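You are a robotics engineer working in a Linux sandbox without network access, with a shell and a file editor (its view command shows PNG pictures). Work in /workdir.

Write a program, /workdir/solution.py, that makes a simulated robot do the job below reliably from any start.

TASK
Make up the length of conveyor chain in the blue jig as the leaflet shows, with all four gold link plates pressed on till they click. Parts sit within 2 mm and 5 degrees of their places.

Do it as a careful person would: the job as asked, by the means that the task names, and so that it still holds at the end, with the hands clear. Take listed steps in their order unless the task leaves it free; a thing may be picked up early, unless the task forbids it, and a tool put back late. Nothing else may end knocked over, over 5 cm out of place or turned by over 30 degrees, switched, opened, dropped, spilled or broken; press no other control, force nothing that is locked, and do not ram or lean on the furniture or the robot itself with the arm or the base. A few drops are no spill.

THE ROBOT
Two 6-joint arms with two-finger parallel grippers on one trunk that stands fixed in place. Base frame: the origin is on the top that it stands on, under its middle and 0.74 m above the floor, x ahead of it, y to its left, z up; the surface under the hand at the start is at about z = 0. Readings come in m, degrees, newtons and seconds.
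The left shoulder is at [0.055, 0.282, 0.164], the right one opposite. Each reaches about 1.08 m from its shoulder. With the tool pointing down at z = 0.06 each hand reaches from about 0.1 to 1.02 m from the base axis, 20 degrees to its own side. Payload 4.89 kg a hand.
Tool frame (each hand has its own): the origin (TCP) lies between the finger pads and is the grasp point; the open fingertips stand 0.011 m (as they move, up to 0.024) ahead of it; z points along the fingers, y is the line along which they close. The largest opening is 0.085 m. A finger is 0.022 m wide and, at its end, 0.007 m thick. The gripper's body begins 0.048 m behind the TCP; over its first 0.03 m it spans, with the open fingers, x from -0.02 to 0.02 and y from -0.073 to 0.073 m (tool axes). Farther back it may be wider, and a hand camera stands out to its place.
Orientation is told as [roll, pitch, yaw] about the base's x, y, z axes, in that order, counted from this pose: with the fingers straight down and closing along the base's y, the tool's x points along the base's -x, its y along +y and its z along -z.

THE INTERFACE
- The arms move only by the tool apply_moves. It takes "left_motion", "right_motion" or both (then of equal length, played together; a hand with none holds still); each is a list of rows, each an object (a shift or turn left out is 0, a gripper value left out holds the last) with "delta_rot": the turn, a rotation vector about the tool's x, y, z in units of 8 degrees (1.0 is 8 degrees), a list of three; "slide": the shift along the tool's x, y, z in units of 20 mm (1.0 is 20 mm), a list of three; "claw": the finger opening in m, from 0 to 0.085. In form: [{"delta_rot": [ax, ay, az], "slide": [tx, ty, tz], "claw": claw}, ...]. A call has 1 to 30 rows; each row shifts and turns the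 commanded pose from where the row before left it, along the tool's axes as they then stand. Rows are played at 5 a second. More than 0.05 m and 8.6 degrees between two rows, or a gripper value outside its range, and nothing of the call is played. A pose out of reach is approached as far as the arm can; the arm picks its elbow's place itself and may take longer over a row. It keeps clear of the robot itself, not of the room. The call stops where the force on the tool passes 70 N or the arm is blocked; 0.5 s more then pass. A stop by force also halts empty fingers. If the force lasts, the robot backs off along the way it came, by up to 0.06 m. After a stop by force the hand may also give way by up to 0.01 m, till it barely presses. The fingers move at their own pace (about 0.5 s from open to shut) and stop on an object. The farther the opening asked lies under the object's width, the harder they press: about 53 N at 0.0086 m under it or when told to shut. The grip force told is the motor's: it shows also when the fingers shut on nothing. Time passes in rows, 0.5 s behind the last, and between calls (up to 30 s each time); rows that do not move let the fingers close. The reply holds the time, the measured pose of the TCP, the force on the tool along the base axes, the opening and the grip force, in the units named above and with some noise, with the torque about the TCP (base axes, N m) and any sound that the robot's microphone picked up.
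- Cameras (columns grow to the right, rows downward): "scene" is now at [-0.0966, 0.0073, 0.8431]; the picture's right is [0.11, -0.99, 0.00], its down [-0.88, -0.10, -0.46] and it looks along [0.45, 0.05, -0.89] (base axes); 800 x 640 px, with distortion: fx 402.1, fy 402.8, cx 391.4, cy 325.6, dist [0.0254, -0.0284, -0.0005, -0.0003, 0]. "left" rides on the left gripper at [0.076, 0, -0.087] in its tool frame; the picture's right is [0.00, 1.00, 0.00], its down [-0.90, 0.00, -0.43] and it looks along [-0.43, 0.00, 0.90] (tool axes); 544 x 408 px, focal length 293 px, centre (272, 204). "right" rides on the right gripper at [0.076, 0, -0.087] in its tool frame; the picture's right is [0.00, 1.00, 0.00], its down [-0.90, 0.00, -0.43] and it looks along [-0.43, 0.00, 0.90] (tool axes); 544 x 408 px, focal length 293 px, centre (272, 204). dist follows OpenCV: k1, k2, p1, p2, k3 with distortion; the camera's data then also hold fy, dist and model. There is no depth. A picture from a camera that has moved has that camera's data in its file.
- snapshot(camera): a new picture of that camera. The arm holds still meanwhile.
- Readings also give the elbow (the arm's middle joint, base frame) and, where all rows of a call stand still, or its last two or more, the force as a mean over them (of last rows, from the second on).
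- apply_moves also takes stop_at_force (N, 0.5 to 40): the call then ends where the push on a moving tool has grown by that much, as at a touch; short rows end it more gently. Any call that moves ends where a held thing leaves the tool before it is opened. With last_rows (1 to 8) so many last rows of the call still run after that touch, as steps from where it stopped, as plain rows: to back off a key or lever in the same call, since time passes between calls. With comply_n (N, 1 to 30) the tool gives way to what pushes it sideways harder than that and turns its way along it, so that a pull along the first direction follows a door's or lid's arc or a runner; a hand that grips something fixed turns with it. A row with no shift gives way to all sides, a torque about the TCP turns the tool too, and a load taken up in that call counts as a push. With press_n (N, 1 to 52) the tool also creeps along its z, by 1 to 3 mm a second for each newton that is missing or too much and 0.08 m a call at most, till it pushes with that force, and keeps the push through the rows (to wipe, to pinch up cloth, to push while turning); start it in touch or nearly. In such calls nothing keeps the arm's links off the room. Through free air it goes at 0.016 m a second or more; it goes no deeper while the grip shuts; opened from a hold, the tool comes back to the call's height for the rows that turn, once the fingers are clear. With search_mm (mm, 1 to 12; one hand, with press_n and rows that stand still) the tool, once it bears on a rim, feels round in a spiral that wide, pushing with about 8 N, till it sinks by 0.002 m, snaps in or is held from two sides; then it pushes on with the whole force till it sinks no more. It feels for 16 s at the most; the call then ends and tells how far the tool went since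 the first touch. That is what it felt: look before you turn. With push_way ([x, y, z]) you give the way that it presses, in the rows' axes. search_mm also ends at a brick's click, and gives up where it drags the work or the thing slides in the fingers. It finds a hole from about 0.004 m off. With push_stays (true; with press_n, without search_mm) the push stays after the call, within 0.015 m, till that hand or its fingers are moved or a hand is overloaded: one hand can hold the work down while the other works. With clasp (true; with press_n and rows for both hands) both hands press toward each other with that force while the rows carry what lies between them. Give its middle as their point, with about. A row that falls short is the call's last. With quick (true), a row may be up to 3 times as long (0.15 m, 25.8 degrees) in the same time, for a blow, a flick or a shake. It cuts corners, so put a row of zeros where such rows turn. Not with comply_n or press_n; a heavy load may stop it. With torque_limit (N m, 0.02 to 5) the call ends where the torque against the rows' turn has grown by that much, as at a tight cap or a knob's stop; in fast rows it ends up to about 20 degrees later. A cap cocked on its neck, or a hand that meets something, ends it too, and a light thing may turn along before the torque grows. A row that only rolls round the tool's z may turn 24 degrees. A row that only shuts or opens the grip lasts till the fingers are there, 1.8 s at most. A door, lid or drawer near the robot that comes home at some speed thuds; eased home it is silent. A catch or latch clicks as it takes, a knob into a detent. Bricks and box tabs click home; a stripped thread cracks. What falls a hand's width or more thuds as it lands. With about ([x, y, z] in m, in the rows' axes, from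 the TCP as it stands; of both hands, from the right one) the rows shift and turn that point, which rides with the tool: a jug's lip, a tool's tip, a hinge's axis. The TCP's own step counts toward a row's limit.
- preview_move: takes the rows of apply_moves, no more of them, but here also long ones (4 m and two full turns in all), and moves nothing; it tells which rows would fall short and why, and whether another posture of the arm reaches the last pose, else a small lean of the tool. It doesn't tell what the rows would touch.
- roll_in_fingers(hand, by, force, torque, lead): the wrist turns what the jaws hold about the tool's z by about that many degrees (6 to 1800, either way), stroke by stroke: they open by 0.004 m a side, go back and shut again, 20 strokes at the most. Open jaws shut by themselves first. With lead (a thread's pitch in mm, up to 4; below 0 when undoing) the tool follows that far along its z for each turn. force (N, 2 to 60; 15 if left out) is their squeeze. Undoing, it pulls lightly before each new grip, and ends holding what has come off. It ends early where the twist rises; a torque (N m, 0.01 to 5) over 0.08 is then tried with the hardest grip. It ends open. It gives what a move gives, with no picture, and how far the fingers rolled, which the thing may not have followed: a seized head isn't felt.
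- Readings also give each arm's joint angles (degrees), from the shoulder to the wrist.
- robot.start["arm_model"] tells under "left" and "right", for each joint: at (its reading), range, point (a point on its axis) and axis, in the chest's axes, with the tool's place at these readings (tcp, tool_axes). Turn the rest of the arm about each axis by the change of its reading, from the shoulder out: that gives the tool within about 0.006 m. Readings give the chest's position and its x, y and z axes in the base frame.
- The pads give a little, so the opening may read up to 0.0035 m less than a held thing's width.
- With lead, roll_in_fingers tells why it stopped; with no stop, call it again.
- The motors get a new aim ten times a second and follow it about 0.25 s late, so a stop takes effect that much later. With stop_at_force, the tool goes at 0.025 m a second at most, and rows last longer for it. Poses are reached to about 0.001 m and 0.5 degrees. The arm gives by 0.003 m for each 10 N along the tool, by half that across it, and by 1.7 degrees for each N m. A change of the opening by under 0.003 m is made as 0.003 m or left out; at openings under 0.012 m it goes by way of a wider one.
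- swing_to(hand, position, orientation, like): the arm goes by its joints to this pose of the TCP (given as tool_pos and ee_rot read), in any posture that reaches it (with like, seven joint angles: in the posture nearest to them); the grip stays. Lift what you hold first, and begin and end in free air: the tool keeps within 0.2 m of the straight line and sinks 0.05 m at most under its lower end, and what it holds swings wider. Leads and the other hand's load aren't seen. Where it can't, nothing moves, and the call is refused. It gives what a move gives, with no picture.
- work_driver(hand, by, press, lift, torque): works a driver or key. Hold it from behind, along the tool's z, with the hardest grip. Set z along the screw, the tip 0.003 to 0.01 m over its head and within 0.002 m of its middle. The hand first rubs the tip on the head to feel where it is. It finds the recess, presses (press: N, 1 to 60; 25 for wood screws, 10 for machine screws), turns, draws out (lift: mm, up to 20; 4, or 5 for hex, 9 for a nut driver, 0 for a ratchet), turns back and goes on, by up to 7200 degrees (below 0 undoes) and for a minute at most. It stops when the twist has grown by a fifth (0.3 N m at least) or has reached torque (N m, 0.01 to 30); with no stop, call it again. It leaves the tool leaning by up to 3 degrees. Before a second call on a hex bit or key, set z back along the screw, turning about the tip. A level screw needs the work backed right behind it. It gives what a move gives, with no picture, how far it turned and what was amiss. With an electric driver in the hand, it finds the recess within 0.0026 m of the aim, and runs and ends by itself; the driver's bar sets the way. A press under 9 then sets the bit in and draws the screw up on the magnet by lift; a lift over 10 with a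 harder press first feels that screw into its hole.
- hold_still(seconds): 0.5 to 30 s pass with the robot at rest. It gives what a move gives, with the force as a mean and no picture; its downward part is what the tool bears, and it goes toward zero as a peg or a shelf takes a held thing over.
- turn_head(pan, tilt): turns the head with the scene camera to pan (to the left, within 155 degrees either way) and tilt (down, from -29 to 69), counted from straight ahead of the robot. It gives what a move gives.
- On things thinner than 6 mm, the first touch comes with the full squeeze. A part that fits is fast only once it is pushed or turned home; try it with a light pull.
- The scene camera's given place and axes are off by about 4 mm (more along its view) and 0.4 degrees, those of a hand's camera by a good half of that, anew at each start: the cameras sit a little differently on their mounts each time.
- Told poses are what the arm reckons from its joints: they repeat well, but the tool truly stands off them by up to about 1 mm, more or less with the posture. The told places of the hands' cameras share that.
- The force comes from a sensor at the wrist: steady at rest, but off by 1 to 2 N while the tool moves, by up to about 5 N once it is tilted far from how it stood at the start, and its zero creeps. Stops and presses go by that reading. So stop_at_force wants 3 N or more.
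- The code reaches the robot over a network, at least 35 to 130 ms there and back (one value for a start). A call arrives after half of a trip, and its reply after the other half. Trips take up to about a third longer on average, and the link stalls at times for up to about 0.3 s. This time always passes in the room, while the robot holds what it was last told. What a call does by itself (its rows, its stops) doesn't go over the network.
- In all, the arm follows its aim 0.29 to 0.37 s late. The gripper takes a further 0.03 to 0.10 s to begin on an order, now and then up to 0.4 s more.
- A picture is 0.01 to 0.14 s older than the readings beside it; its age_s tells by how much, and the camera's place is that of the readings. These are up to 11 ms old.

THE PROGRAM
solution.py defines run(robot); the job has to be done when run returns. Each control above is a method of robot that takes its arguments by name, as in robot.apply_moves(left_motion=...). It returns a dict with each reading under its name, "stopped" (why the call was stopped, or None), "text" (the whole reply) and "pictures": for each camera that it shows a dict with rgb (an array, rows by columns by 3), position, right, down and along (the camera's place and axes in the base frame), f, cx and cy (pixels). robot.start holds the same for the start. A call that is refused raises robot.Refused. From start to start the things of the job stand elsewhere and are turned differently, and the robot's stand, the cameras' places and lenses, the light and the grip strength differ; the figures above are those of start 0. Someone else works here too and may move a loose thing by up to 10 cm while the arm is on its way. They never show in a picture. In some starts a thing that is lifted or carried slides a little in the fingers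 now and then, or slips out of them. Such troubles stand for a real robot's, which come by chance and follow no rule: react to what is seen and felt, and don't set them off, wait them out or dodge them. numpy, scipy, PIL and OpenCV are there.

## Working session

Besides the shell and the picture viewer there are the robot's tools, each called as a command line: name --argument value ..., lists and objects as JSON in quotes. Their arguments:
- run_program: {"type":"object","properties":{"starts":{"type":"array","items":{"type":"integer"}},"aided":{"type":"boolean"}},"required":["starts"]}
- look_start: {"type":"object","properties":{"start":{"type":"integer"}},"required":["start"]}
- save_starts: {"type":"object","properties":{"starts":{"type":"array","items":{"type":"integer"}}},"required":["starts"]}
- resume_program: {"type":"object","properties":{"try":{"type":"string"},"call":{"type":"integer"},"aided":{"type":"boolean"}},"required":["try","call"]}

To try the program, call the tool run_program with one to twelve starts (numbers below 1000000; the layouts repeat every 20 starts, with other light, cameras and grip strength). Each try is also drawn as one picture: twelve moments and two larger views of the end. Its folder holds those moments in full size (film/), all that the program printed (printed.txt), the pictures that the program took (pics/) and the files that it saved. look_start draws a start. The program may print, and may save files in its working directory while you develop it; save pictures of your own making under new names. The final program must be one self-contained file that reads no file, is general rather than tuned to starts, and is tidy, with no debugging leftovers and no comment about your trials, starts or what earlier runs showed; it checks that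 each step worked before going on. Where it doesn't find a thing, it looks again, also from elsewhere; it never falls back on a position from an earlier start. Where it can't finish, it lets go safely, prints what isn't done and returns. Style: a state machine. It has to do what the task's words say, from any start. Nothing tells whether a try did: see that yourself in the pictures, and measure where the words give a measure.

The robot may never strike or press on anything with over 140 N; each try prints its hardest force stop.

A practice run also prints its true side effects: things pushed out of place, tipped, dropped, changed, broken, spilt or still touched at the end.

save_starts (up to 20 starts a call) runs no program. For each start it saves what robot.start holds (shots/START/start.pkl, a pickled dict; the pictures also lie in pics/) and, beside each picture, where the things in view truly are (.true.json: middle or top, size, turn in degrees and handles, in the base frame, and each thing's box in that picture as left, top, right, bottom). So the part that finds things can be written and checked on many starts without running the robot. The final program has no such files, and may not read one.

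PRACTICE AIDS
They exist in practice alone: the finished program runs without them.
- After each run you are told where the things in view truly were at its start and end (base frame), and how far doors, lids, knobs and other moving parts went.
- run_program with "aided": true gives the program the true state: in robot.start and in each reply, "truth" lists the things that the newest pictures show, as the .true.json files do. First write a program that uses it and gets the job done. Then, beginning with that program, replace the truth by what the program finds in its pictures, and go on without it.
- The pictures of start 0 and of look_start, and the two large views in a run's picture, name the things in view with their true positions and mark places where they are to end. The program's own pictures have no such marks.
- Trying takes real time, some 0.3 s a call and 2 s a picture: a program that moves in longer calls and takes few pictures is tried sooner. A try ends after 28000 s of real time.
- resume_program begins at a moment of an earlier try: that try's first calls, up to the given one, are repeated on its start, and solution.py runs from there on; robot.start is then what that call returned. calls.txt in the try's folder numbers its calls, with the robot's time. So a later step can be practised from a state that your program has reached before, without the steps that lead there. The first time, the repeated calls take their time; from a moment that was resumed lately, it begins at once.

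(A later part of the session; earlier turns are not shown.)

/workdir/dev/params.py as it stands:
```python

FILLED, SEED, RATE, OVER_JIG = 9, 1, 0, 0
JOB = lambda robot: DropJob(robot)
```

```bash
cd /workdir; ls; ls src dev; wc -l src/*.py; cat dev/build.sh dev/from.sh dev/drop.sh
```

```text
__pycache__
dev
pics
runs
shots
solution.py
src
start0
dev:
a.png
b.png
ba_jig.pkl
ba_jig.py
ba_parts.py
base.py
build.sh
c.png
core.py
dbg.py
dm.py
drop.sh
edge.py
from.sh
geo.py
he.pkl
he.py
m0.png
m1.png
m2.png
m_d.py
m_drop.py
m_from.py
m_p.py
m_probe.py
m_r.py
m_survey.py
m_x.py
mont.py
o1.txt
o2.txt
params.py
show.py
src_bak1
st.py
t1.py
t10.py
t11.py
t12.py
t13.py
t14.py
t15.py
t16.py
t2.py
t3.py
t4.py
t5.py
t6.py
t7.py
t8.py
t9.py

src:
10_geometry.py
20_vision.py
30_scene.py
40_arm.py
45_cell.py
50_grips.py
60_measure.py
65_plans.py
70_job.py
  277 src/10_geometry.py
  202 src/20_vision.py
  155 src/30_scene.py
  239 src/40_arm.py
  111 src/45_cell.py
  112 src/50_grips.py
  168 src/60_measure.py
  133 src/65_plans.py
  409 src/70_job.py
 1806 total
#!/bin/bash
# usage: build.sh [extra files...]
cd /workdir; cat $(ls src/*.py | sort) "$@" > solution.py; python -m py_compile solution.py && wc -l solution.py
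#!/bin/bash
# filled, seed, rate, over_jig
echo -e "\nFILLED, SEED, RATE, OVER_JIG = $1, $2, $3, $4\nJOB = lambda robot: DropJob(robot)" > /workdir/dev/params.py
/workdir/dev/build.sh dev/dbg.py dev/params.py dev/m_drop.py dev/m_from.py $5
#!/bin/bash
echo -e "\nSEED, RATE, OVER_JIG = $1, $2, $3" > /workdir/dev/params.py
/workdir/dev/build.sh dev/dbg.py dev/params.py dev/m_drop.py
```

```bash
cd /workdir; cat src/70_job.py
```

```text
# ---------------------------------------------------------------------------------- the job

SETBACKS_PER_PART = 14
TRIES_PER_GRIP = 3
PRESS_LIMIT = 50
WIDE_OPEN = 0.085
WIDE_SEARCH = 0.08
SCAN_SPOTS = ((0.25, -0.35), (0.5, -0.3), (0.3, 0.0), (0.5, 0.3), (0.25, 0.35))
MATERIAL = {"carrier link": "steel", "pin link": "steel", "roller link": "black", "link plate": "gold"}


class Job:
    """The state machine: each state is a method that returns the next state, or None at the end.
    A state that meets trouble raises a Setback, which leads to `recover`."""

    def __init__(self, robot):
        self.robot = robot
        self.cell = Cell(robot)
        self.seats = seats_in_order()
        self.seat = self.seats[0]
        self.arm = self.cell.arms[0]
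        self.jig = self.table = self.table_before = None
        self.scanned = self.wrong_way_up = False
        self.leads, self.hunches, self.misses, self.eyes, self.fumbles = [], [], [], [], []
        self.lead = self.sight = self.part = self.plan = self.held = self.goal = self.let_go_at = self.came_from = None
        self.tries = 0

    def run(self):
        state = self.rise
        while state:
            if state.__name__ in ("locate", "survey"):  # DBG
                print(f"[{self.arm.reply['time']}] {state.__name__} {self.seat}")  # DBG
            try:
                state = state()
            except (Setback, self.robot.Refused) as trouble:
                print(f"{self.seat}: {trouble}")
                self.seat.setbacks += 1
                beyond = self.seat.setbacks - SETBACKS_PER_PART
                state = self.recover if beyond < 3 else self.let_go if beyond == 3 else None
        missing = [str(seat) for seat in self.seats if not seat.filled]
        print("Not done: " + ", ".join(missing) if missing else "The chain is made up, with all four plates clicked on.")

    # helpers

    @property
    def floor(self):
        """The table's height as the arm in use reckons it."""
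        return self.arm.jig[2, 3]

    @property
    def spent(self):
        return self.seat.setbacks >= SETBACKS_PER_PART

    @property
    def assembly(self):
        """The jig with the parts that are in it."""
        return Group([(JIG, np.eye(4))] + [(SHAPES[seat.kind], seat.pose(np.eye(4))) for seat in self.seats if seat.filled])

    def holding(self):
        return self.held is not None and self.arm.squeeze > 10 and self.arm.opening > 0.004

    def miss(self, why, weight=0.5):
        """A setback that counts against the lead in hand."""
        self.misses.append((self.lead.spot, weight))
        return Setback(why)

    def hover(self, spot, height, arms):
        """Bring one of these hands over the spot, by preference to a side that it has not looked from."""
        options = []
        for arm, turn, lean in product(arms, range(-135, 136, 45), (0, -15, 15, -30, 30)):
            pose = tool_pose((*spot, 0.015), arm.heading(spot) + turn, lean) @ frame((-0.025, 0, 0.015 - height))
            stale = sum(near((pose @ arm.mount)[:3, 3], eye, 0.09) for eye in self.eyes)
            options.append((abs(lean) / 30 + 2 * stale + self.cell.effort(arm, [pose]), arm, pose))
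        for _, self.arm, pose in sorted(options, key=lambda option: option[0])[:12]:
            if self.cell.travel(self.arm, pose, claw=WIDE_OPEN):
                return True
        return False

    def look_at_lead(self, arms):
        if not self.hover(self.lead.spot, 0.11, arms):
            raise self.miss("no hand has room to look there")
        view = self.arm.look([(self.assembly, self.arm.jig)])
        self.eyes.append(view.eye)
        return view

    def go_over_seat(self, hold):
        """Bring the hand over the seat, whichever way round has room, for this pose of it on the part."""
        arm, seat = self.arm, self.seat
        for self.goal in sorted(seat.poses(arm.jig), key=lambda pose: self.cell.effort(arm, [pose @ hold])):
            if self.cell.travel(arm, shifted(self.goal @ hold, dz=CARRY - seat.z), [self.goal @ hold]):
                return
        raise Setback("the hand has no room over the jig")

    def jig_in(self, view, part):
        """The jig's pose as this view shows it round the seat, with the part in front of it."""
        jig, around = self.arm.jig, frame(self.seat.pose(self.arm.jig)[:3, 3])
        view.screens.append((SHAPES[self.seat.kind], part))
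        fit = view.fit(self.assembly, jig, (1.5, 1.5, 0.7, 0.3, 0.3, 0.3), around, (3, 2, 1.5, 1.5))
        dbg("seat", view, self.assembly, fit)  # DBG
        print("  seat off", untwist(inverse(self.goal) @ fit.pose @ inverse(jig) @ self.goal))  # DBG
        view.screens.pop()
        return fit.pose if fit.score > FAIR else jig

    def clear_off(self):
        self.arm.go(at_height(self.arm.aim, max(self.arm.aim[2, 3], HOVER + 0.012)), pace=0.02)

    # getting ready

    def rise(self):
        for self.arm in self.cell.arms:
            self.arm.go(at_height(self.arm.aim, max(self.arm.aim[2, 3], 0.34)), within=0.008)
        return self.survey

    def survey(self):
        """See with the scene camera where things lie; a part that was let go is looked for first."""
        self.robot.turn_head(pan=0, tilt=66)
        self.cell.park_both()
        self.table = TableMap(View(self.robot.snapshot(camera="scene")["pictures"]["scene"]), self.cell.spheres())
        self.cell.solids, self.scanned = self.table.solids(), False
        if self.jig is None:
            fit = find_jig(self.table)
            if fit.score < SURE:
                return self.scan
            self.jig = fit.pose
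        self.leads, self.hunches = self.table.leads(self.jig), []
        if self.let_go_at is not None:
            self.hunches = [Lead(spot, self.seat.kind, np.linalg.norm(spot - self.let_go_at) * 4 - 2.5, 0.045)
                            for spot in self.table.newcomers(self.table_before, self.assembly, self.jig)]
            self.hunches.append(Lead(self.let_go_at, self.seat.kind, -1.5, WIDE_SEARCH))
        print([(l.kind[:3], *np.round(l.spot * 1000).astype(int).tolist(), l.doubt) for l in self.leads + self.hunches])  # DBG
        return self.calibrate

    def scan(self):
        """Look over the table with the hand cameras, for what the scene camera has not shown."""
        self.scanned = True
        tables = [TableMap(self.arm.look(), self.cell.spheres())
                  for spot in SCAN_SPOTS if self.hover(np.array(spot), 0.33, self.cell.arms)]
        if self.jig is None:
            fit = best_of(find_jig(table) for table in tables)
            if fit.score < FAIR:
                raise Setback("the jig is not to be seen")
            self.jig = fit.pose
            return self.survey
        self.hunches += [Lead(lead.spot, lead.kind, lead.doubt + 1) for table in tables for lead in table.leads(self.jig)
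                         if self.cell.gap_to_solids(np.array([(*lead.spot, 0.02, 0.04)])) > 0]
        self.hunches += [Lead(carry(self.jig, (x, 0.014, 0))[:2], self.seat.kind, 1.5, WIDE_SEARCH) for x in (-0.13, 0, 0.13)]
        print([(l.kind[:3], *np.round(l.spot * 1000).astype(int).tolist(), l.doubt) for l in self.leads + self.hunches])  # DBG
        return self.choose

    def calibrate(self):
        for self.arm in self.cell.arms[::-1]:
            if self.arm.jig is None:
                calibrate(self.cell, self.arm, self.jig)
        return self.choose

    # finding a part and taking it

    def choose(self):
        self.seat = next((seat for seat in self.seats if not seat.filled), self.seats[-1])
        if self.seat.filled:
            return self.finish
        kind, home = self.seat.kind, self.seat.pose(self.jig)[:2, 3]

        def doubt(lead):
            missed = sum(weight for spot, weight in self.misses if near(spot, lead.spot, 0.03))
            return lead.doubt + (lead.kind != kind) + missed + np.linalg.norm(lead.spot - home)

        leads = [lead for lead in self.leads + self.hunches if MATERIAL[lead.kind] == MATERIAL[kind]]
        self.lead = min(leads, key=doubt, default=None)
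        if not self.scanned and (self.lead is None or doubt(self.lead) > 2):
            return self.scan
        if self.lead is None:
            raise Setback("no such part is to be seen")
        return self.locate

    def locate(self):
        self.sight = self.look_at_lead(self.cell.arms)
        fit = find_flat(self.sight, self.seat.kind, self.lead, self.floor)
        dbg("locate", self.sight, SHAPES[self.seat.kind], fit)  # DBG
        self.part = fit.pose
        return self.approach if fit.score > CLEAR else self.search

    def search(self):
        """Look from a second side, for a part that may have tumbled or come to rest on something.
        Where top and bottom look alike, it is taken to have toppled away from where it came from."""
        arm, kind, lead = self.arm, self.seat.kind, self.lead
        views = [self.sight, self.look_at_lead([arm])]
        seats = [seat for seat in self.seats if seat.kind == kind and not seat.filled]
        hunches = [self.part] + [seat.pose(arm.jig) for seat in seats if near(seat.pose(arm.jig)[:2, 3], lead.spot, lead.radius)]
        by_the_jig = (np.abs(carry(inverse(arm.jig), (*lead.spot, 0))[:2]) < np.add((0.16, 0.03), lead.radius)).all()
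        fit = find_anyhow(views, kind, lead, self.floor, (0, 0.016, 0.032, 0.046)[:4 if by_the_jig else 2], hunches)
        dump(self, views, hunches, by_the_jig, fit)  # DBG
        for view in views:  # DBG
            dbg("search", view, shape_of(kind, fit.pose), fit)  # DBG
        if fit.score < FAIR:
            raise self.miss("it does not lie where it seemed to", 1)
        away = 0 * UP if self.came_from is None else unit((carry(fit.pose, 0.014 * UP) - self.came_from) * (1, 1, 0))
        self.part = facing(kind, fit.pose, UP + 0.7 * away)
        for seat in seats:
            if seat.holds(self.part, arm.jig) and not self.wrong_way_up:
                self.seat = seat
                return self.return_to_plate if kind == "link plate" else self.tick_off
        return self.approach

    def approach(self):
        kind = self.seat.kind
        planner = Planner(self.cell, self.table, self.assembly, self.arm.jig, self.seat, self.part, self.wrong_way_up, self.fumbles)
        for self.plan in planner.plans():
            self.arm, grasp = self.plan.arm, self.part @ self.plan.grip.hold
            if self.cell.travel(self.arm, over(self.arm, grasp), [grasp], claw=WIDE_OPEN):
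                break
        else:
            self.fumbles = []
            raise self.miss("no hand has room to take it")
        self.fumbles.append(grasp)
        print(f"  grip {self.plan.cost:.1f}", self.arm.hand, round(self.plan.grip.width, 4), round(180 - tilt_of(grasp)), None if self.plan.landing is None else (self.plan.landing[:3, 3], round(tilt_of(self.plan.landing)), round(180 - tilt_of(self.plan.landing @ self.plan.grip.hold))))  # DBG
        view, shape = self.arm.look([(self.assembly, self.arm.jig)]), shape_of(kind, self.part)
        slack = LYING_FLAT if tilt_of(self.part) < 1.5 else (3, 3, 0.5, 0.7, 0.7, 3)
        fit = best_of(view.fit(shape, guess, slack) for guess in [self.part, *sweep([view], shape, [self.part], 0.006, 2)])
        dbg("approach", view, shape, fit, self.part)  # DBG
        if fit.score < FAIR:
            raise self.miss("it is no longer where it was")
        self.part = fit.pose
        return self.pick

    def pick(self):
        arm, grip, kind = self.arm, self.plan.grip, self.seat.kind
        grasp = self.part @ grip.hold
        start, way = arm.aim[2, 3] - grasp[2, 3], way_up(grasp)
        arm.grip(self.plan.opening)
        if arm.lower(grasp, (start - 0.008, start - 0.016, 0.004), way=way):
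            raise self.miss("the fingers met something on the way down")
        last = 0 if kind != "link plate" else -0.0025 if self.part[2, 3] < REST_TOP + 0.003 else 0.0008
        for _ in range(2):
            arm.lower(grasp, [last], pace=0.001 if kind == "link plate" else 0.002, touch=4, way=way)
            if arm.pose[2, 3] < grasp[2, 3] + 0.003:
                break
        else:
            raise self.miss("the fingers stopped short of it")
        print("  low", untwist(inverse(grasp) @ arm.pose)[:3], arm.force)  # DBG
        if last < 0 and self.part[2, 3] > REST_TOP / 2:
            arm.move(shifted(arm.aim, dz=0.0012))  # off the plate rest, so that the closing fingers do not drag it
        print("  low", untwist(inverse(grasp) @ arm.pose)[:3], arm.force)  # DBG
        arm.grip(0)
        print("  gripped", arm.opening, arm.squeeze, untwist(inverse(grasp) @ arm.pose))  # DBG
        if abs(arm.opening + 0.001 - grip.width) > 0.004:
            raise self.miss("the fingers did not get hold of it")
        self.held, self.let_go_at, self.tries = inverse(grip.hold), None, 0
        self.leads = [lead for lead in self.leads if lead is not self.lead and not near(lead.spot, self.part[:2, 3], 0.025)]
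        self.table_before, self.came_from = self.table, self.part[:3, 3]
        self.hunches, self.eyes, self.fumbles = [], [], []
        lowest = carry(self.part, TUMBLED_SHAPES[kind].sharp[:, :3])[:, 2].min()
        lift = max(CARRY - lowest, 0.02, 0 if self.plan.landing is None else SWING_HEIGHT - grasp[2, 3])
        arm.go(shifted(arm.aim, dz=lift), pace=0.02)
        return self.bring if self.plan.landing is None else self.set_down

    def set_down(self):
        arm, landing = self.arm, self.plan.landing
        tool = landing @ inverse(self.held)
        if not self.cell.travel(arm, at_height(tool, SWING_HEIGHT), [tool]):
            raise Setback("there is no room to set it down")
        arm.go(shifted(tool, dz=0.045))
        if not arm.lower(tool, [0.012]):
            arm.lower(tool, [-0.012], pace=0.002, touch=4)
        print("  landed", untwist(inverse(tool) @ arm.pose), arm.force)  # DBG
        self.held, self.let_go_at, self.came_from = None, landing[:2, 3], carry(landing, -0.1 * UP)
        self.wrong_way_up &= tilt_of(landing) < 90
        arm.grip(self.plan.opening)
        arm.go(at_height(arm.aim, 0.12), pace=0.02)
        self.lead = Lead(landing[:2, 3], self.seat.kind)
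        self.seat.setbacks += 1
        return self.finish if self.spent else self.locate

    # putting it in its seat

    def bring(self):
        self.go_over_seat(inverse(self.held))
        return self.align

    def align(self):
        """Measure the part in the fingers and the jig under it in one picture."""
        view = self.arm.look()
        fit = find_in_hand(view, self.seat.kind, self.plan.grip, self.held)
        dbg("held", view, SHAPES[self.seat.kind], fit, view.tool @ self.held)  # DBG
        if fit.score < FAIR:
            raise Setback("it is not to be made out in the fingers")
        self.held = inverse(view.tool) @ fit.pose
        self.goal = self.jig_in(view, fit.pose) @ inverse(self.arm.jig) @ self.goal
        return self.insert

    def insert(self):
        arm, seat = self.arm, self.seat
        home, clicks = self.goal @ inverse(self.held), arm.clicks
        pocket = MATERIAL[seat.kind] == "steel"
        mouth, near_enough = (0.007, 0.002) if pocket else (JIG_TOP + PIN_HEIGHT - seat.z, 0.004)
        arm.go(shifted(home, dz=CARRY - seat.z))
        if arm.lower(home, (mouth + 0.009, mouth + 0.006, mouth + 0.003)):
            raise Setback("it met something on the way down")
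        off = untwist(inverse(self.goal) @ arm.pose @ self.held)  # DBG
        arm.sink(home[2, 3] - 0.002, touch=10)
        print("  mouth", off[[0, 1, 3, 4, 5]], "down", untwist(inverse(self.goal) @ arm.pose @ self.held)[:3], arm.force)  # DBG
        if arm.pose[2, 3] - home[2, 3] > near_enough and arm.clicks == clicks:
            arm.search()
            arm.sink(home[2, 3] - 0.003, touch=6)
            print("  search", untwist(inverse(self.goal) @ arm.pose @ self.held), arm.force)  # DBG
        seat.filled = seat.kind == "link plate" and arm.clicks > clicks
        if not seat.filled and (arm.pose[2, 3] - home[2, 3] > near_enough or not self.holding()):
            raise Setback("it did not go in")
        self.held, self.let_go_at = None, self.goal[:2, 3]
        arm.grip(self.plan.opening)
        if seat.kind == "link plate" and not seat.filled:
            arm.go(shifted(arm.aim, dz=0.014))
            return self.press
        self.clear_off()
        return self.tick_off if seat.filled else self.check

    def check(self):
        arm, seat = self.arm, self.seat
        arm.grip(WIDE_OPEN)
        view = arm.look()
        jig = self.jig_in(view, self.goal)
        view.screens.append((self.assembly, jig))
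        fit = view.fit(SHAPES[seat.kind], seat.pose(jig), (1, 1, 1, 1, 1, 2))
        dbg("placed", view, SHAPES[seat.kind], fit, seat.pose(jig))  # DBG
        if fit.score < FAIR or not seat.holds(fit.pose, jig):
            raise Setback("it does not sit right")
        return self.tick_off

    def return_to_plate(self):
        self.go_over_seat(PRESSING_HOLD)
        return self.press

    def press(self):
        """Push the plate home with the fingertips, which pass on either side of the pins. A plate clicks
        on only one way up, and its faces look alike: one that stays silent is to be turned over."""
        arm, seat, clicks = self.arm, self.seat, self.arm.clicks
        top = max((self.goal @ PRESSING_HOLD @ turn for turn in (np.eye(4), HALF_TURN)),
                  key=lambda pose: pose[:3, 0] @ arm.aim[:3, 0])
        arm.go(at_height(top, arm.aim[2, 3]), claw=0.012)
        arm.lower(top, (0.009, 0.006, -0.004), pace=0.002)
        print("  touched", untwist(inverse(top) @ arm.pose), arm.force)  # DBG
        while arm.clicks == clicks and arm.force[2] < PRESS_LIMIT and top[2, 3] - arm.aim[2, 3] < 0.028:
            if arm.move(shifted(arm.aim, dz=-0.003 if arm.force[2] < 35 else -0.002), pace=0.002):
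                break
        print("  pressed", [arm.clicks], untwist(inverse(top) @ arm.pose), arm.force, arm.opening, (arm.pose[2, 3] - arm.aim[2, 3]) / MM)  # DBG
        seat.filled = arm.clicks > clicks
        self.wrong_way_up = not seat.filled
        arm.move(shifted(top, dz=0.003))
        arm.grip(0.018)
        self.clear_off()
        if not seat.filled:
            raise Setback("it has not clicked")
        return self.tick_off

    def tick_off(self):
        self.seat.filled, self.let_go_at = True, None
        self.hunches, self.misses, self.eyes = [], [], []
        return self.choose

    # troubles and endings

    def recover(self):
        """Get the hand into free air, then carry on from wherever things stand."""
        arm = self.arm
        arm.play([{}])
        if self.holding():
            arm.go(shifted(arm.aim, dz=max(CARRY - (arm.aim @ self.held)[2, 3], 0)), pace=0.01)
            self.tries += 1
            return self.bring if self.plan.landing is None and self.tries < TRIES_PER_GRIP and not self.spent else self.put_aside
        if self.held is not None:
            self.held, self.let_go_at = None, arm.pose[:2, 3]
            print("LOST at", arm.pose[:3, 3] / MM, arm.reply["time"])  # DBG
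        if arm.aim[2, 3] < HOVER + 0.01:
            arm.grip(min(arm.opening + 0.008 * (arm.squeeze > 10), WIDE_OPEN))
            self.clear_off()
        if self.seat.filled:
            self.let_go_at = None
        return self.finish if self.spent else self.survey

    def put_aside(self):
        """Choose a free spot for the part in the fingers; each further try takes another."""
        arm, here = self.arm, self.lead.spot
        rest = resting(self.seat.kind, UP if self.plan.landing is None else self.plan.landing[2, :3])
        spots = [spot for spot in self.table.free_spots if self.plan.landing is None or not near(spot, self.plan.landing[:2, 3], 0.05)]
        self.plan.landing = next(landings(self.cell, arm, arm.aim, inverse(self.held), rest, spots, self.table.clutter(here)),
                                 frame((*here, self.floor)) @ rest)
        return self.set_down

    def let_go(self):
        """The last resort: put whatever is held down on what lies under it, and draw back."""
        if self.holding():
            self.arm.move(at_height(self.arm.aim, 0.0), pace=0.005, stop_at_force=4)
            self.held = None
            self.arm.grip(self.plan.opening)
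        self.clear_off()
        return None

    def finish(self):
        self.cell.park_both()
        return None


def run(robot):
    import contextlib  # DBG
    with open("log.txt", "w") as log, contextlib.redirect_stdout(log):  # DBG
        Job(robot).run()  # DBG
    print("".join(l[:100].rstrip() + "\n" for l in open("log.txt") if not l.startswith(("  ", "[", "calib")))[-600:]); return  # DBG
    Job(robot).run()
```

```bash
cd /workdir; cat src/10_geometry.py src/40_arm.py
```

```text
"""Make up a length of conveyor chain in the blue jig, as the leaflet shows.

Order of work: carrier links into pockets 1 and 3, pin links into pockets 2 and 4, five roller
links over the pins, then four link plates, each pressed on till it clicks.

The scene camera finds things roughly. The hand cameras, calibrated on the jig, measure them by
fitting edge models: where a part lies, how it sits in the fingers, and whether it is home.
Lengths are in metres and angles in degrees. Poses are 4 x 4 matrices in the base frame.
"""
import re
from dataclasses import dataclass, replace
from functools import cache, cached_property
from itertools import chain, islice, product

import cv2
import numpy as np
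from scipy.optimize import least_squares
from scipy.spatial.transform import Rotation

MM = 1e-3
PITCH = 31.75 * MM
JIG_TOP = 12 * MM
PLATE_THICK = 4 * MM
PIN_HEIGHT = 40 * MM
ROLLER_HEIGHT = 28.55 * MM
REST_TOP = 14 * MM
THICKNESS = {"roller link": ROLLER_HEIGHT, "link plate": PLATE_THICK}


# ---------------------------------------------------------------------------------- poses

def frame(position=(0, 0, 0), rpy=(0, 0, 0)):
    pose = np.eye(4)
    pose[:3, :3] = Rotation.from_euler("xyz", rpy, degrees=True).as_matrix()
    pose[:3, 3] = position
    return pose


def twist(step):
    """Pose from a shift (mm) and a rotation vector (degrees)."""
    pose = np.eye(4)
    pose[:3, :3] = Rotation.from_rotvec(step[3:6], degrees=True).as_matrix()
    pose[:3, 3] = np.asarray(step[:3]) * MM
    return pose


def untwist(pose):
    return np.r_[pose[:3, 3] / MM, Rotation.from_matrix(pose[:3, :3]).as_rotvec(degrees=True)]


def inverse(pose):
    back = np.eye(4)
    back[:3, :3] = pose[:3, :3].T
    back[:3, 3] = -pose[:3, :3].T @ pose[:3, 3]
    return back


def carry(pose, points):
    return np.asarray(points) @ pose[:3, :3].T + pose[:3, 3]


def shifted(pose, dx=0.0, dy=0.0, dz=0.0):
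    return frame((dx, dy, dz)) @ pose


def at_height(pose, z):
    return shifted(pose, dz=z - pose[2, 3])


def yaw_of(pose):
    return np.degrees(np.arctan2(pose[1, 0], pose[0, 0]))


def tilt_of(pose):
    return np.degrees(np.arccos(np.clip(pose[2, 2], -1, 1)))


def alike(pose, other, distance, angle):
    gap = untwist(inverse(other) @ pose)
    return np.linalg.norm(gap[:3]) * MM < distance and np.linalg.norm(gap[3:]) < angle


def near(point, other, distance):
    return np.linalg.norm(np.subtract(point, other)) < distance


def unit(vectors):
    return vectors / np.maximum(np.linalg.norm(vectors, axis=-1, keepdims=True), 1e-12)


FINGERS_DOWN = frame(rpy=(0, 180, 0))
HALF_TURN = frame(rpy=(0, 0, 180))


def tool_pose(position, yaw=0.0, pitch=0.0):
    return frame(position, (0, pitch, yaw)) @ FINGERS_DOWN


# ---------------------------------------------------------------------------------- shapes

def circle(x, y, radius, start=0, end=360):
    angles = np.radians(np.linspace(start, end, 33))
    return np.c_[x + radius * np.cos(angles), y + radius * np.sin(angles)]


def rectangle(x0, x1, y0, y1):
    return np.array([(x0, y0), (x1, y0), (x1, y1), (x0, y1), (x0, y0)], float)


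def link_outline(fork=False):
    """Outline of a chain plate (mm): x runs through both pins, a carrier's fork points to +y."""
    lobe = circle(15.875, 0, 12.5, -116, 116)
    waist = [(8.6, 10.55), (6.5, 10.07)]
    prong = [(10, 11.05), (10, 22), (24, 40.1), (24, 58.1), (19, 58.1), (0, 39.3)]
    half = np.vstack([np.array(waist[::-1]) * (1, -1), lobe, prong if fork else waist])
    return np.vstack([half, half[::-1] * (-1, 1), half[:1]])


def trace(outline, z, spacing=2.0):
    """Evenly spaced points and their tangents along a polyline at the height z (all mm)."""
    outline = np.asarray(outline, float)
    run = np.r_[0, np.cumsum(np.linalg.norm(np.diff(outline, axis=0), axis=1))]
    count = max(2, round(run[-1] / spacing))
    stops = (np.arange(count) + 0.5) * run[-1] / count

    def along(s):
        return np.c_[np.interp(s, run, outline[:, 0]), np.interp(s, run, outline[:, 1]),
                     np.full(count, float(z))]

    return np.hstack([along(stops) * MM, unit(along(stops + 0.4) - along(stops - 0.4))])


class Prism:
    """An outline drawn up from z0 to z1 (mm), for telling what it hides."""
    CELLS = 5

    def __init__(self, outline, z0, z1):
        self.low = np.r_[outline.min(0), z0 + 0.1]
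        self.high = np.r_[outline.max(0), z1 - 0.1]
        corners = np.round((outline - self.low[:2]) * self.CELLS).astype(np.int32) + 2
        inside = np.zeros(corners.max(0)[::-1] + 3, np.uint8)
        cv2.fillPoly(inside, [corners], 1)
        self.inside = cv2.erode(inside, np.ones((3, 3), np.uint8)) > 0

    def covers(self, spots):
        cells = np.round((spots[..., :2] - self.low[:2]) * self.CELLS).astype(int) + 2
        cells = np.clip(cells, 0, np.array(self.inside.shape[::-1]) - 1)
        return self.inside[cells[..., 1], cells[..., 0]]

    def hides(self, points, eye):
        rays = eye - points
        rays[np.abs(rays) < 1e-9] = 1e-9
        a, b = (self.low - points) / rays, (self.high - points) / rays
        enter = np.maximum(np.minimum(a, b).max(1), 0.006)
        leave = np.minimum(np.maximum(a, b).min(1), 1.0)
        hidden = enter < leave
        steps = np.linspace(enter[hidden], leave[hidden], 10).T[..., None]
        hidden[hidden] = self.covers(points[hidden, None] + steps * rays[hidden, None]).any(1)
        return hidden


class Shape:
    """A rigid thing as sharp edges, upright rods (x, y, radius, z0, z1 in mm) and solid prisms."""

    def __init__(self, edges=(), rods=(), prisms=(), black=False):
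        self.black = black
        self.sharp = np.vstack(edges) if edges else np.zeros((0, 6))
        self.rods = rods
        self.prisms = list(prisms) + [Prism(circle(x, y, r), z0, z1) for x, y, r, z0, z1 in rods]

    def edges(self, eye):
        """Points and tangents of the sharp edges and of the rods' flanks as seen from the eye."""
        found = [self.sharp]
        for x, y, radius, z0, z1 in self.rods:
            away = eye[:2] / MM - (x, y)
            if np.hypot(*away) < 0.25 * abs(eye[2] / MM - z1):
                continue
            z = np.arange(z0 + 3, z1 - 1, 3.0)
            spread = np.arccos(min(1.0, radius / np.hypot(*away)))
            for angle in np.arctan2(away[1], away[0]) + np.array([-spread, spread]):
                flank = np.tile([x + radius * np.cos(angle), y + radius * np.sin(angle)], (len(z), 1))
                found.append(np.c_[flank * MM, z * MM, np.tile([0, 0, 1], (len(z), 1))])
        found = np.vstack(found)
        return found[:, :3], found[:, 3:]

    def hides(self, points, eye):
        hidden = np.zeros(len(points), bool)
        for prism in self.prisms:
            hidden |= prism.hides(points / MM, eye / MM)
        return hidden

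    def heights(self, points):
        """The height of the shape's top straight over or under each point; far down where it has none."""
        return np.max([np.where(prism.covers(points / MM), prism.high[2] * MM, -1.0) for prism in self.prisms], axis=0)


class Group:
    """Several shapes, each with its pose, taken as one rigid thing."""
    black = False

    def __init__(self, members):
        self.members = [(shape, pose, inverse(pose)) for shape, pose in members]

    def edges(self, eye):
        points, tangents = [], []
        for shape, pose, back in self.members:
            own_points, own_tangents = shape.edges(carry(back, eye))
            points.append(carry(pose, own_points))
            tangents.append(own_tangents @ pose[:3, :3].T)
        return np.vstack(points), np.vstack(tangents)

    def hides(self, points, eye):
        return np.any([shape.hides(carry(back, points), carry(back, eye)) for shape, _, back in self.members], axis=0)

    def heights(self, points):
        return np.max([shape.heights(carry(back, points)) + pose[2, 3] for shape, pose, back in self.members], axis=0)


def pin_link_shape(fork, faces=(4,)):
    outline = link_outline(fork)
    pins = (-15.875, 15.875)
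    return Shape([trace(outline, z) for z in faces] + [trace(circle(x, 0, 3.8), 40, 1.5) for x in pins],
                 [(x, 0, 4.76, 4, 39.2) for x in pins], [Prism(outline, 0, 4)])


def roller_link_shape():
    outline, top = link_outline(), ROLLER_HEIGHT / MM
    holes = [trace(circle(x, 0, 5.3), z, 1.5) for x in (-15.875, 15.875) for z in (0, top)]
    return Shape([trace(outline, z) for z in (0, 4.5, top - 4.5, top)] + holes, (),
                 [Prism(outline, 0, 4.5), Prism(outline, top - 4.5, top)]
                 + [Prism(circle(x, 0, 9.5), 4.5, top - 4.5) for x in (-15.875, 15.875)], black=True)


def link_plate_shape(faces=(4,)):
    outline = link_outline()
    holes = [trace(circle(x, 0, 5.17), z, 1.5) for x in (-15.875, 15.875) for z in faces]
    return Shape([trace(outline, z) for z in faces] + holes, (), [Prism(outline, 0, 4)])


def jig_shape():
    """The jig's frame lies on the table under the chain's middle; x runs along the chain, from
    pocket 1 to pocket 4, and y points to the side where the forks stick out."""
    base = rectangle(-185, 185, -40, 68)
    rails = [rectangle(-155.4, 155.4, -19.1, -13.5)]
    rails += [rectangle(a, b, 13.5, 19.1) for a, b in ((-155.4, -106.5), (-84, 20.5), (43, 155.4))]
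    edges = [trace(base, 11.1, 6)]
    edges += [trace([(a[0], y), (b[0], y)], 18.9, 6)
              for (a, b, *_), y in zip(rails, (-19.1, 19.1, 19.1, 19.1))]
    for side in (-1, 1):
        edges += [trace(circle(side * 174, y, 5), 12.3) for y in (-29, 57)]
        edges += [trace(circle(side * 142.875, 0, 11.1), 16, 3), trace(circle(side * 142.875, 0, 3.8), 52.1)]
        edges += [trace([(x, -10), (x, 10)], 15.5) for x in np.arange(-2, 3) * 63.5 + side * 2.93]
    posts = [Prism(circle(x, 0, 5.2), 16, 51) for x in (-142.875, 142.875)]
    return Shape(edges, (), [Prism(base, 0, 11.5), *posts, *(Prism(rail, 12, 18.6) for rail in rails)])


def fingertip_reach(opening):
    """How far the fingertips stand ahead of the TCP; they swing on an arc as they close."""
    return np.interp(opening, (0, 0.015, 0.03, 0.04, 0.05, 0.06, 0.07, 0.085),
                     (0.024, 0.0243, 0.0235, 0.0224, 0.0208, 0.0187, 0.016, 0.0109))


def finger_shape(opening):
    """What the gripper hides from its own camera, in the tool frame."""
    half, tip = opening / 2 / MM - 0.7, fingertip_reach(opening) / MM + 0.7
    boxes = [(12.2, half, half + 10, tip - 40, tip), (10, half, half + 18, tip - 45, tip - 4),
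             (18, half, 80, tip - 70, tip - 33), (21, min(half, 10), 80, -90, -45)]
    return Shape(prisms=[Prism(rectangle(-x, x, side * y0, side * y1), z0, z1)
                         for x, y0, y1, z0, z1 in boxes for side in (-1, 1)])


SHAPES = {"carrier link": pin_link_shape(True), "pin link": pin_link_shape(False),
          "roller link": roller_link_shape(), "link plate": link_plate_shape()}
TUMBLED_SHAPES = {"carrier link": pin_link_shape(True, (0, 4)), "pin link": pin_link_shape(False, (0, 4)),
                  "roller link": roller_link_shape(), "link plate": link_plate_shape((0, 4))}
JIG = jig_shape()


# ---------------------------------------------------------------------------------- arms

UPPER_ARM, FOREARM, WRIST, HAND, WRIST_OFFSET = 0.425, 0.392, 0.1, 0.242, 0.134
NEAREST_REACH = 0.255
ROLL_LIMIT = 170.0
AMPLE = 0.03
SHOULDER_BEADS = 23
AIM_STEP = np.array([1, 1, 1, 0.5, 0.5, 0.5])
UP = np.array([0.0, 0.0, 1.0])


def beads(a, b, radius, count):
    """A rod as a row of spheres (x, y, z, radius)."""
    return np.linspace((*a, radius), (*b, radius), count)


def gap_between(spheres, others):
    apart = np.linalg.norm(spheres[:, None, :3] - others[None, :, :3], axis=2)
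    return (apart - spheres[:, None, 3] - others[None, :, 3]).min()


MAST = np.vstack([beads((0, 0, 0.01), (0, 0, 0.03), 0.053, 2), beads((0, 0, 0.1), (-0.18, 0, 0.7), 0.022, 24),
                  [(0, 0, 0.06, 0.042)], beads((-0.12, -0.013, 0.1), (0.06, -0.013, 0.1), 0.014, 13),
                  beads((-0.12, 0.013, 0.1), (0.06, 0.013, 0.1), 0.014, 13)])
FINGERS = np.vstack([beads((0, -0.025, -0.02), (0, 0.025, -0.02), 0.018, 3),
                     beads((0, -0.018, 0.01), (0, 0.018, 0.01), 0.014, 3)])
GRIPPER = np.vstack([beads((0, 0, -0.245), (0, 0, -0.16), 0.043, 4), beads((0, 0, -0.14), (0, 0, -0.085), 0.039, 3),
                     beads((0, -0.05, -0.06), (0, 0.05, -0.06), 0.022, 7), [(-0.04, 0, -0.1, 0.02)],
                     beads((0.08, 0, -0.097), (0.05, 0, -0.11), 0.02, 2), FINGERS])


class Setback(Exception):
    """A step did not go as planned; the text says how."""


class Arm:
    """One arm: its kinematics with the elbow up, and the moves and pictures of its hand."""

    def __init__(self, robot, hand):
        self.robot, self.hand = robot, hand
        self.inward = -1 if hand == "left" else 1
        self.shoulder = np.add(robot.start["chest position"], robot.start["arm_model"][hand]["point"][0])
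        self.reply = robot.start
        self.aim = self.pose
        self.mount = inverse(self.pose) @ View(robot.start["pictures"][hand]).pose
        self.jig = None
        self.pan = None
        self.clicks = 0

    # readings

    @property
    def pose(self):
        return frame(self.reply[f"{self.hand}_tool_pos"], self.reply[f"{self.hand}_ee_rot"]) @ FINGERS_DOWN

    @property
    def opening(self):
        return self.reply[f"{self.hand}_grip_width"]

    @property
    def squeeze(self):
        return self.reply[f"{self.hand}_gripper_force"]

    @property
    def force(self):
        return np.array(self.reply[f"{self.hand}_force"])

    def look(self, screens=()):
        """A picture from the hand's camera, placed by the tool's pose so that both share one error."""
        picture = self.robot.snapshot(camera=self.hand)["pictures"][self.hand]
        view = View(picture, [*screens, (finger_shape(self.opening), self.pose)])
        view.tool, view.pose = self.pose, self.pose @ self.mount
        view.picture = picture  # DBG
        return view

    # kinematics

    def heading(self, point):
        """The direction in which the arm points while its wrist is over this point."""
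        dx, dy = point[:2] - self.shoulder[:2]
        offset = np.arcsin(min(1.0, WRIST_OFFSET / np.hypot(dx, dy)))
        return self.inward * ((np.degrees(self.inward * np.arctan2(dy, dx) - offset) + 200) % 360 - 200)

    def roll(self, pose):
        """The last joint's angle, signed so that it grows as the tool's yaw falls."""
        heading = np.radians(self.heading(carry(pose, (0, 0, -HAND))))
        level = unit(np.cross(pose[:3, 2], (-np.sin(heading), np.cos(heading), 0)))
        return np.degrees(np.arctan2(level @ pose[:3, 1], -level @ pose[:3, 0]))

    def body(self, pose, check=True):
        """The whole arm as spheres, the gripper's last, or None where the pose is out of reach."""
        wrist = carry(pose, (0, 0, -HAND))
        heading = np.radians(self.heading(wrist))
        ahead = np.array([np.cos(heading), np.sin(heading), 0])
        left = np.cross(UP, ahead)
        inner = self.inward * left
        knuckle = wrist - WRIST * unit(np.cross(pose[:3, 2], left))
        out, rise = (knuckle - self.shoulder) @ ahead, knuckle[2] - self.shoulder[2]
        span = np.hypot(out, rise)
        if check and (near(wrist[:2], self.shoulder[:2], NEAREST_REACH) or not 0.125 < span < UPPER_ARM + FOREARM - 0.006):
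            return None
        bend = (UPPER_ARM ** 2 + span ** 2 - FOREARM ** 2) / (2 * UPPER_ARM * span)
        lift = np.arctan2(rise, out) + np.arccos(min(bend, 1.0))
        elbow = self.shoulder + UPPER_ARM * (np.cos(lift) * ahead + np.sin(lift) * UP)
        forearm_end = knuckle - 0.127 * inner
        return np.vstack([
            [(*self.shoulder[:2], 0.0, 0.095), (*self.shoulder[:2], 0.04, 0.088)],
            beads(self.shoulder - 0.1 * UP, self.shoulder + 0.02 * UP, 0.063, 4),
            beads(self.shoulder, self.shoulder + 0.155 * inner, 0.063, 5),
            beads(self.shoulder + 0.138 * inner, elbow + 0.138 * inner, 0.054, 12),
            beads(elbow + 0.155 * inner, elbow, 0.063, 5), beads(elbow, forearm_end, 0.045, 12),
            beads(forearm_end - 0.015 * inner, knuckle, 0.045, 5), beads(knuckle - 0.15 * (wrist - knuckle), wrist, 0.045, 4),
            np.c_[carry(pose, GRIPPER[:, :3]), GRIPPER[:, 3]]])

    def lowest(self, pose):
        """How low the arm comes at this pose, not counting its shoulder."""
        body = self.body(pose, check=False)[SHOULDER_BEADS:]
        return (body[:, 2] - body[:, 3]).min()

    def polar(self, pose):
        """A pose as the wrist's heading and distance, the tool's height, last joint angle and lean."""
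        spot = carry(pose, (0, 0, -HAND))
        lean = Rotation.align_vectors([pose[:3, 2]], [-UP])[0]
        yaw = yaw_of(lean.as_matrix().T @ (pose @ FINGERS_DOWN)[:3, :3])
        heading = self.heading(spot)
        wrist_roll = self.roll(pose)
        roll = wrist_roll + (heading - yaw - wrist_roll + 180) % 360 - 180
        out = np.sqrt(max(np.sum((spot - self.shoulder)[:2] ** 2) - WRIST_OFFSET ** 2, 0))
        return np.r_[heading, out, pose[2, 3], roll, lean.as_rotvec(degrees=True)]

    def from_polar(self, heading, out, z, roll, *lean):
        spot = carry(frame((*self.shoulder[:2], 0), (0, 0, heading)), (out, self.inward * WRIST_OFFSET, 0))
        return at_height(frame(spot) @ twist([0, 0, 0, *lean]) @ tool_pose((0, 0, -HAND), heading - roll), z)

    def parked(self, pan):
        """A resting pose with the arm swung outward by `pan` degrees."""
        return self.from_polar(-self.inward * pan, 0.45, 0.33, 0, 0, 0, 0)

    def course(self, start, goal, corners):
        """Poses, one row apart, on arcs about the shoulder through the corners (heading, distance,
        height); the last joint and the lean change evenly on the way."""
        first, last = self.polar(start), self.polar(goal)
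        corners = np.array([first[:3], *corners, last[:3]])
        legs = np.diff(corners, axis=0)
        legs[:, 0] = np.radians(legs[:, 0]) * (np.maximum(corners[1:, 1], corners[:-1, 1]) + 0.03)
        run = np.r_[0, np.cumsum(np.linalg.norm(legs, axis=1) + 1e-9)]
        turn = abs(last[3] - first[3] - last[0] + first[0]) + 1.3 * np.linalg.norm(last[4:] - first[4:])
        count = int(max(run[-1] / 0.042, turn / 7.5)) + 1
        return [self.from_polar(*(np.interp(share * run[-1], run, axis) for axis in corners.T),
                                *(first + share * (last - first))[3:])
                for share in np.arange(1, count) / count] + [goal]

    # moves

    def play(self, rows, **options):
        self.reply = self.robot.apply_moves(**{f"{self.hand}_motion": rows}, **options)
        self.clicks += len(re.findall(r"heard: .*(?:snap|click)", self.reply["text"]))
        if self.reply["stopped"]:
            self.aim = self.pose
        if "heard" in self.reply["text"] or self.reply["stopped"] and "as was asked" not in self.reply["stopped"]:  # DBG
            print("  !", self.reply["time"], re.findall(r"heard: (.*)", self.reply["text"]), (self.reply["stopped"] or "")[:150], self.pose[:3, 3] / MM, self.opening)  # DBG
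        return self.reply["stopped"]

    def rows_to(self, goal, pace):
        """Rows for a straight move from the aim to the goal, which becomes the new aim."""
        step = untwist(inverse(self.aim) @ goal)
        count = int(max(np.linalg.norm(step[:3]) * MM / pace, np.linalg.norm(step[3:]) / 8.3)) + 1
        self.aim = goal
        return [{"slide": (twist(step * -i / count)[:3, :3] @ step[:3] / count / 20).tolist(),
                 "delta_rot": (step[3:] / count / 8).tolist()} for i in range(count)]

    def move(self, *goals, pace=0.048, claw=None, settle=1, **options):
        """Move straight from goal to goal. Returns why the move was stopped, or None."""
        aim = self.aim
        rows = [row for goal in goals for row in self.rows_to(goal, pace)] + [{} for _ in range(settle)]
        if claw is not None:
            rows[0]["claw"] = float(claw)
        try:
            for first in range(0, len(rows), 30):
                if self.play(rows[first:first + 30], **options):
                    return self.reply["stopped"]
        except self.robot.Refused as refusal:
            self.aim = self.pose if first else aim
            raise Setback(str(refusal)) from None
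        return None

    def go(self, *goals, within=0.003, **options):
        """A move through free air, which has to arrive."""
        stopped = self.move(*goals, **options)
        for _ in range(3):
            miss = untwist(inverse(self.pose) @ goals[-1])
            distance, angle = np.linalg.norm(miss[:3]) * MM, np.linalg.norm(miss[3:])
            if not stopped and distance < within and angle < 1:
                return
            self.aim = self.pose
            if stopped or distance > 0.025:
                break
            stopped = self.move(goals[-1])
        raise Setback(stopped or f"the {self.hand} arm fell short")

    def lower(self, goal, heights, pace=0.005, touch=5, way=UP):
        """Feel down to each of the heights over the goal in turn; returns whether it met something.
        The motors aim in steps of 1 mm and half a degree, so errors are taken out in such steps."""
        for height in heights:
            if self.move(shifted(goal, *height * way), pace=pace, stop_at_force=touch):
                if "left the tool" in self.reply["stopped"]:
                    raise Setback("it slipped out of the fingers")
                return True
            if "out of reach" in self.reply["text"]:
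                self.aim = self.pose
                raise Setback(f"the {self.hand} arm cannot get down there")
            here = frame(self.aim[:3, 3])
            error = untwist(inverse(here) @ self.pose @ inverse(self.aim) @ here) / AIM_STEP
            self.aim = here @ twist(np.trunc(error + 0.38 * np.sign(error)) * AIM_STEP) @ inverse(here) @ self.aim
        return False

    def sink(self, z, touch):
        """Feel straight down to the height z. Each touch makes the aim take up what the tool has
        given sideways, so that the next push follows the lead of a chamfer."""
        for _ in range(6):
            before = self.pose[2, 3]
            self.lower(at_height(self.aim, z), [0], pace=0.002, touch=touch)
            if self.pose[2, 3] < z + 0.003 or before - self.pose[2, 3] < 0.0007:
                break

    def search(self):
        """Feel round for the way in, straight down."""
        self.play([{}, {}], press_n=8, search_mm=2.5, push_way=(-self.pose[2, :3]).tolist())
        self.aim = self.pose

    def can_follow(self, poses):
        """Ask the robot whether the hand can pass through these poses."""
        steps = [untwist(inverse(a) @ b) for a, b in zip([self.aim, *poses], poses)]
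        rows = [{"slide": (step[:3] / 20).tolist(), "delta_rot": (step[3:] / 8).tolist()} for step in steps]
        return "fall short" not in self.robot.preview_move(**{f"{self.hand}_motion": rows})["text"]

    def grip(self, opening):
        self.play([{"claw": float(opening)}, {}])
```

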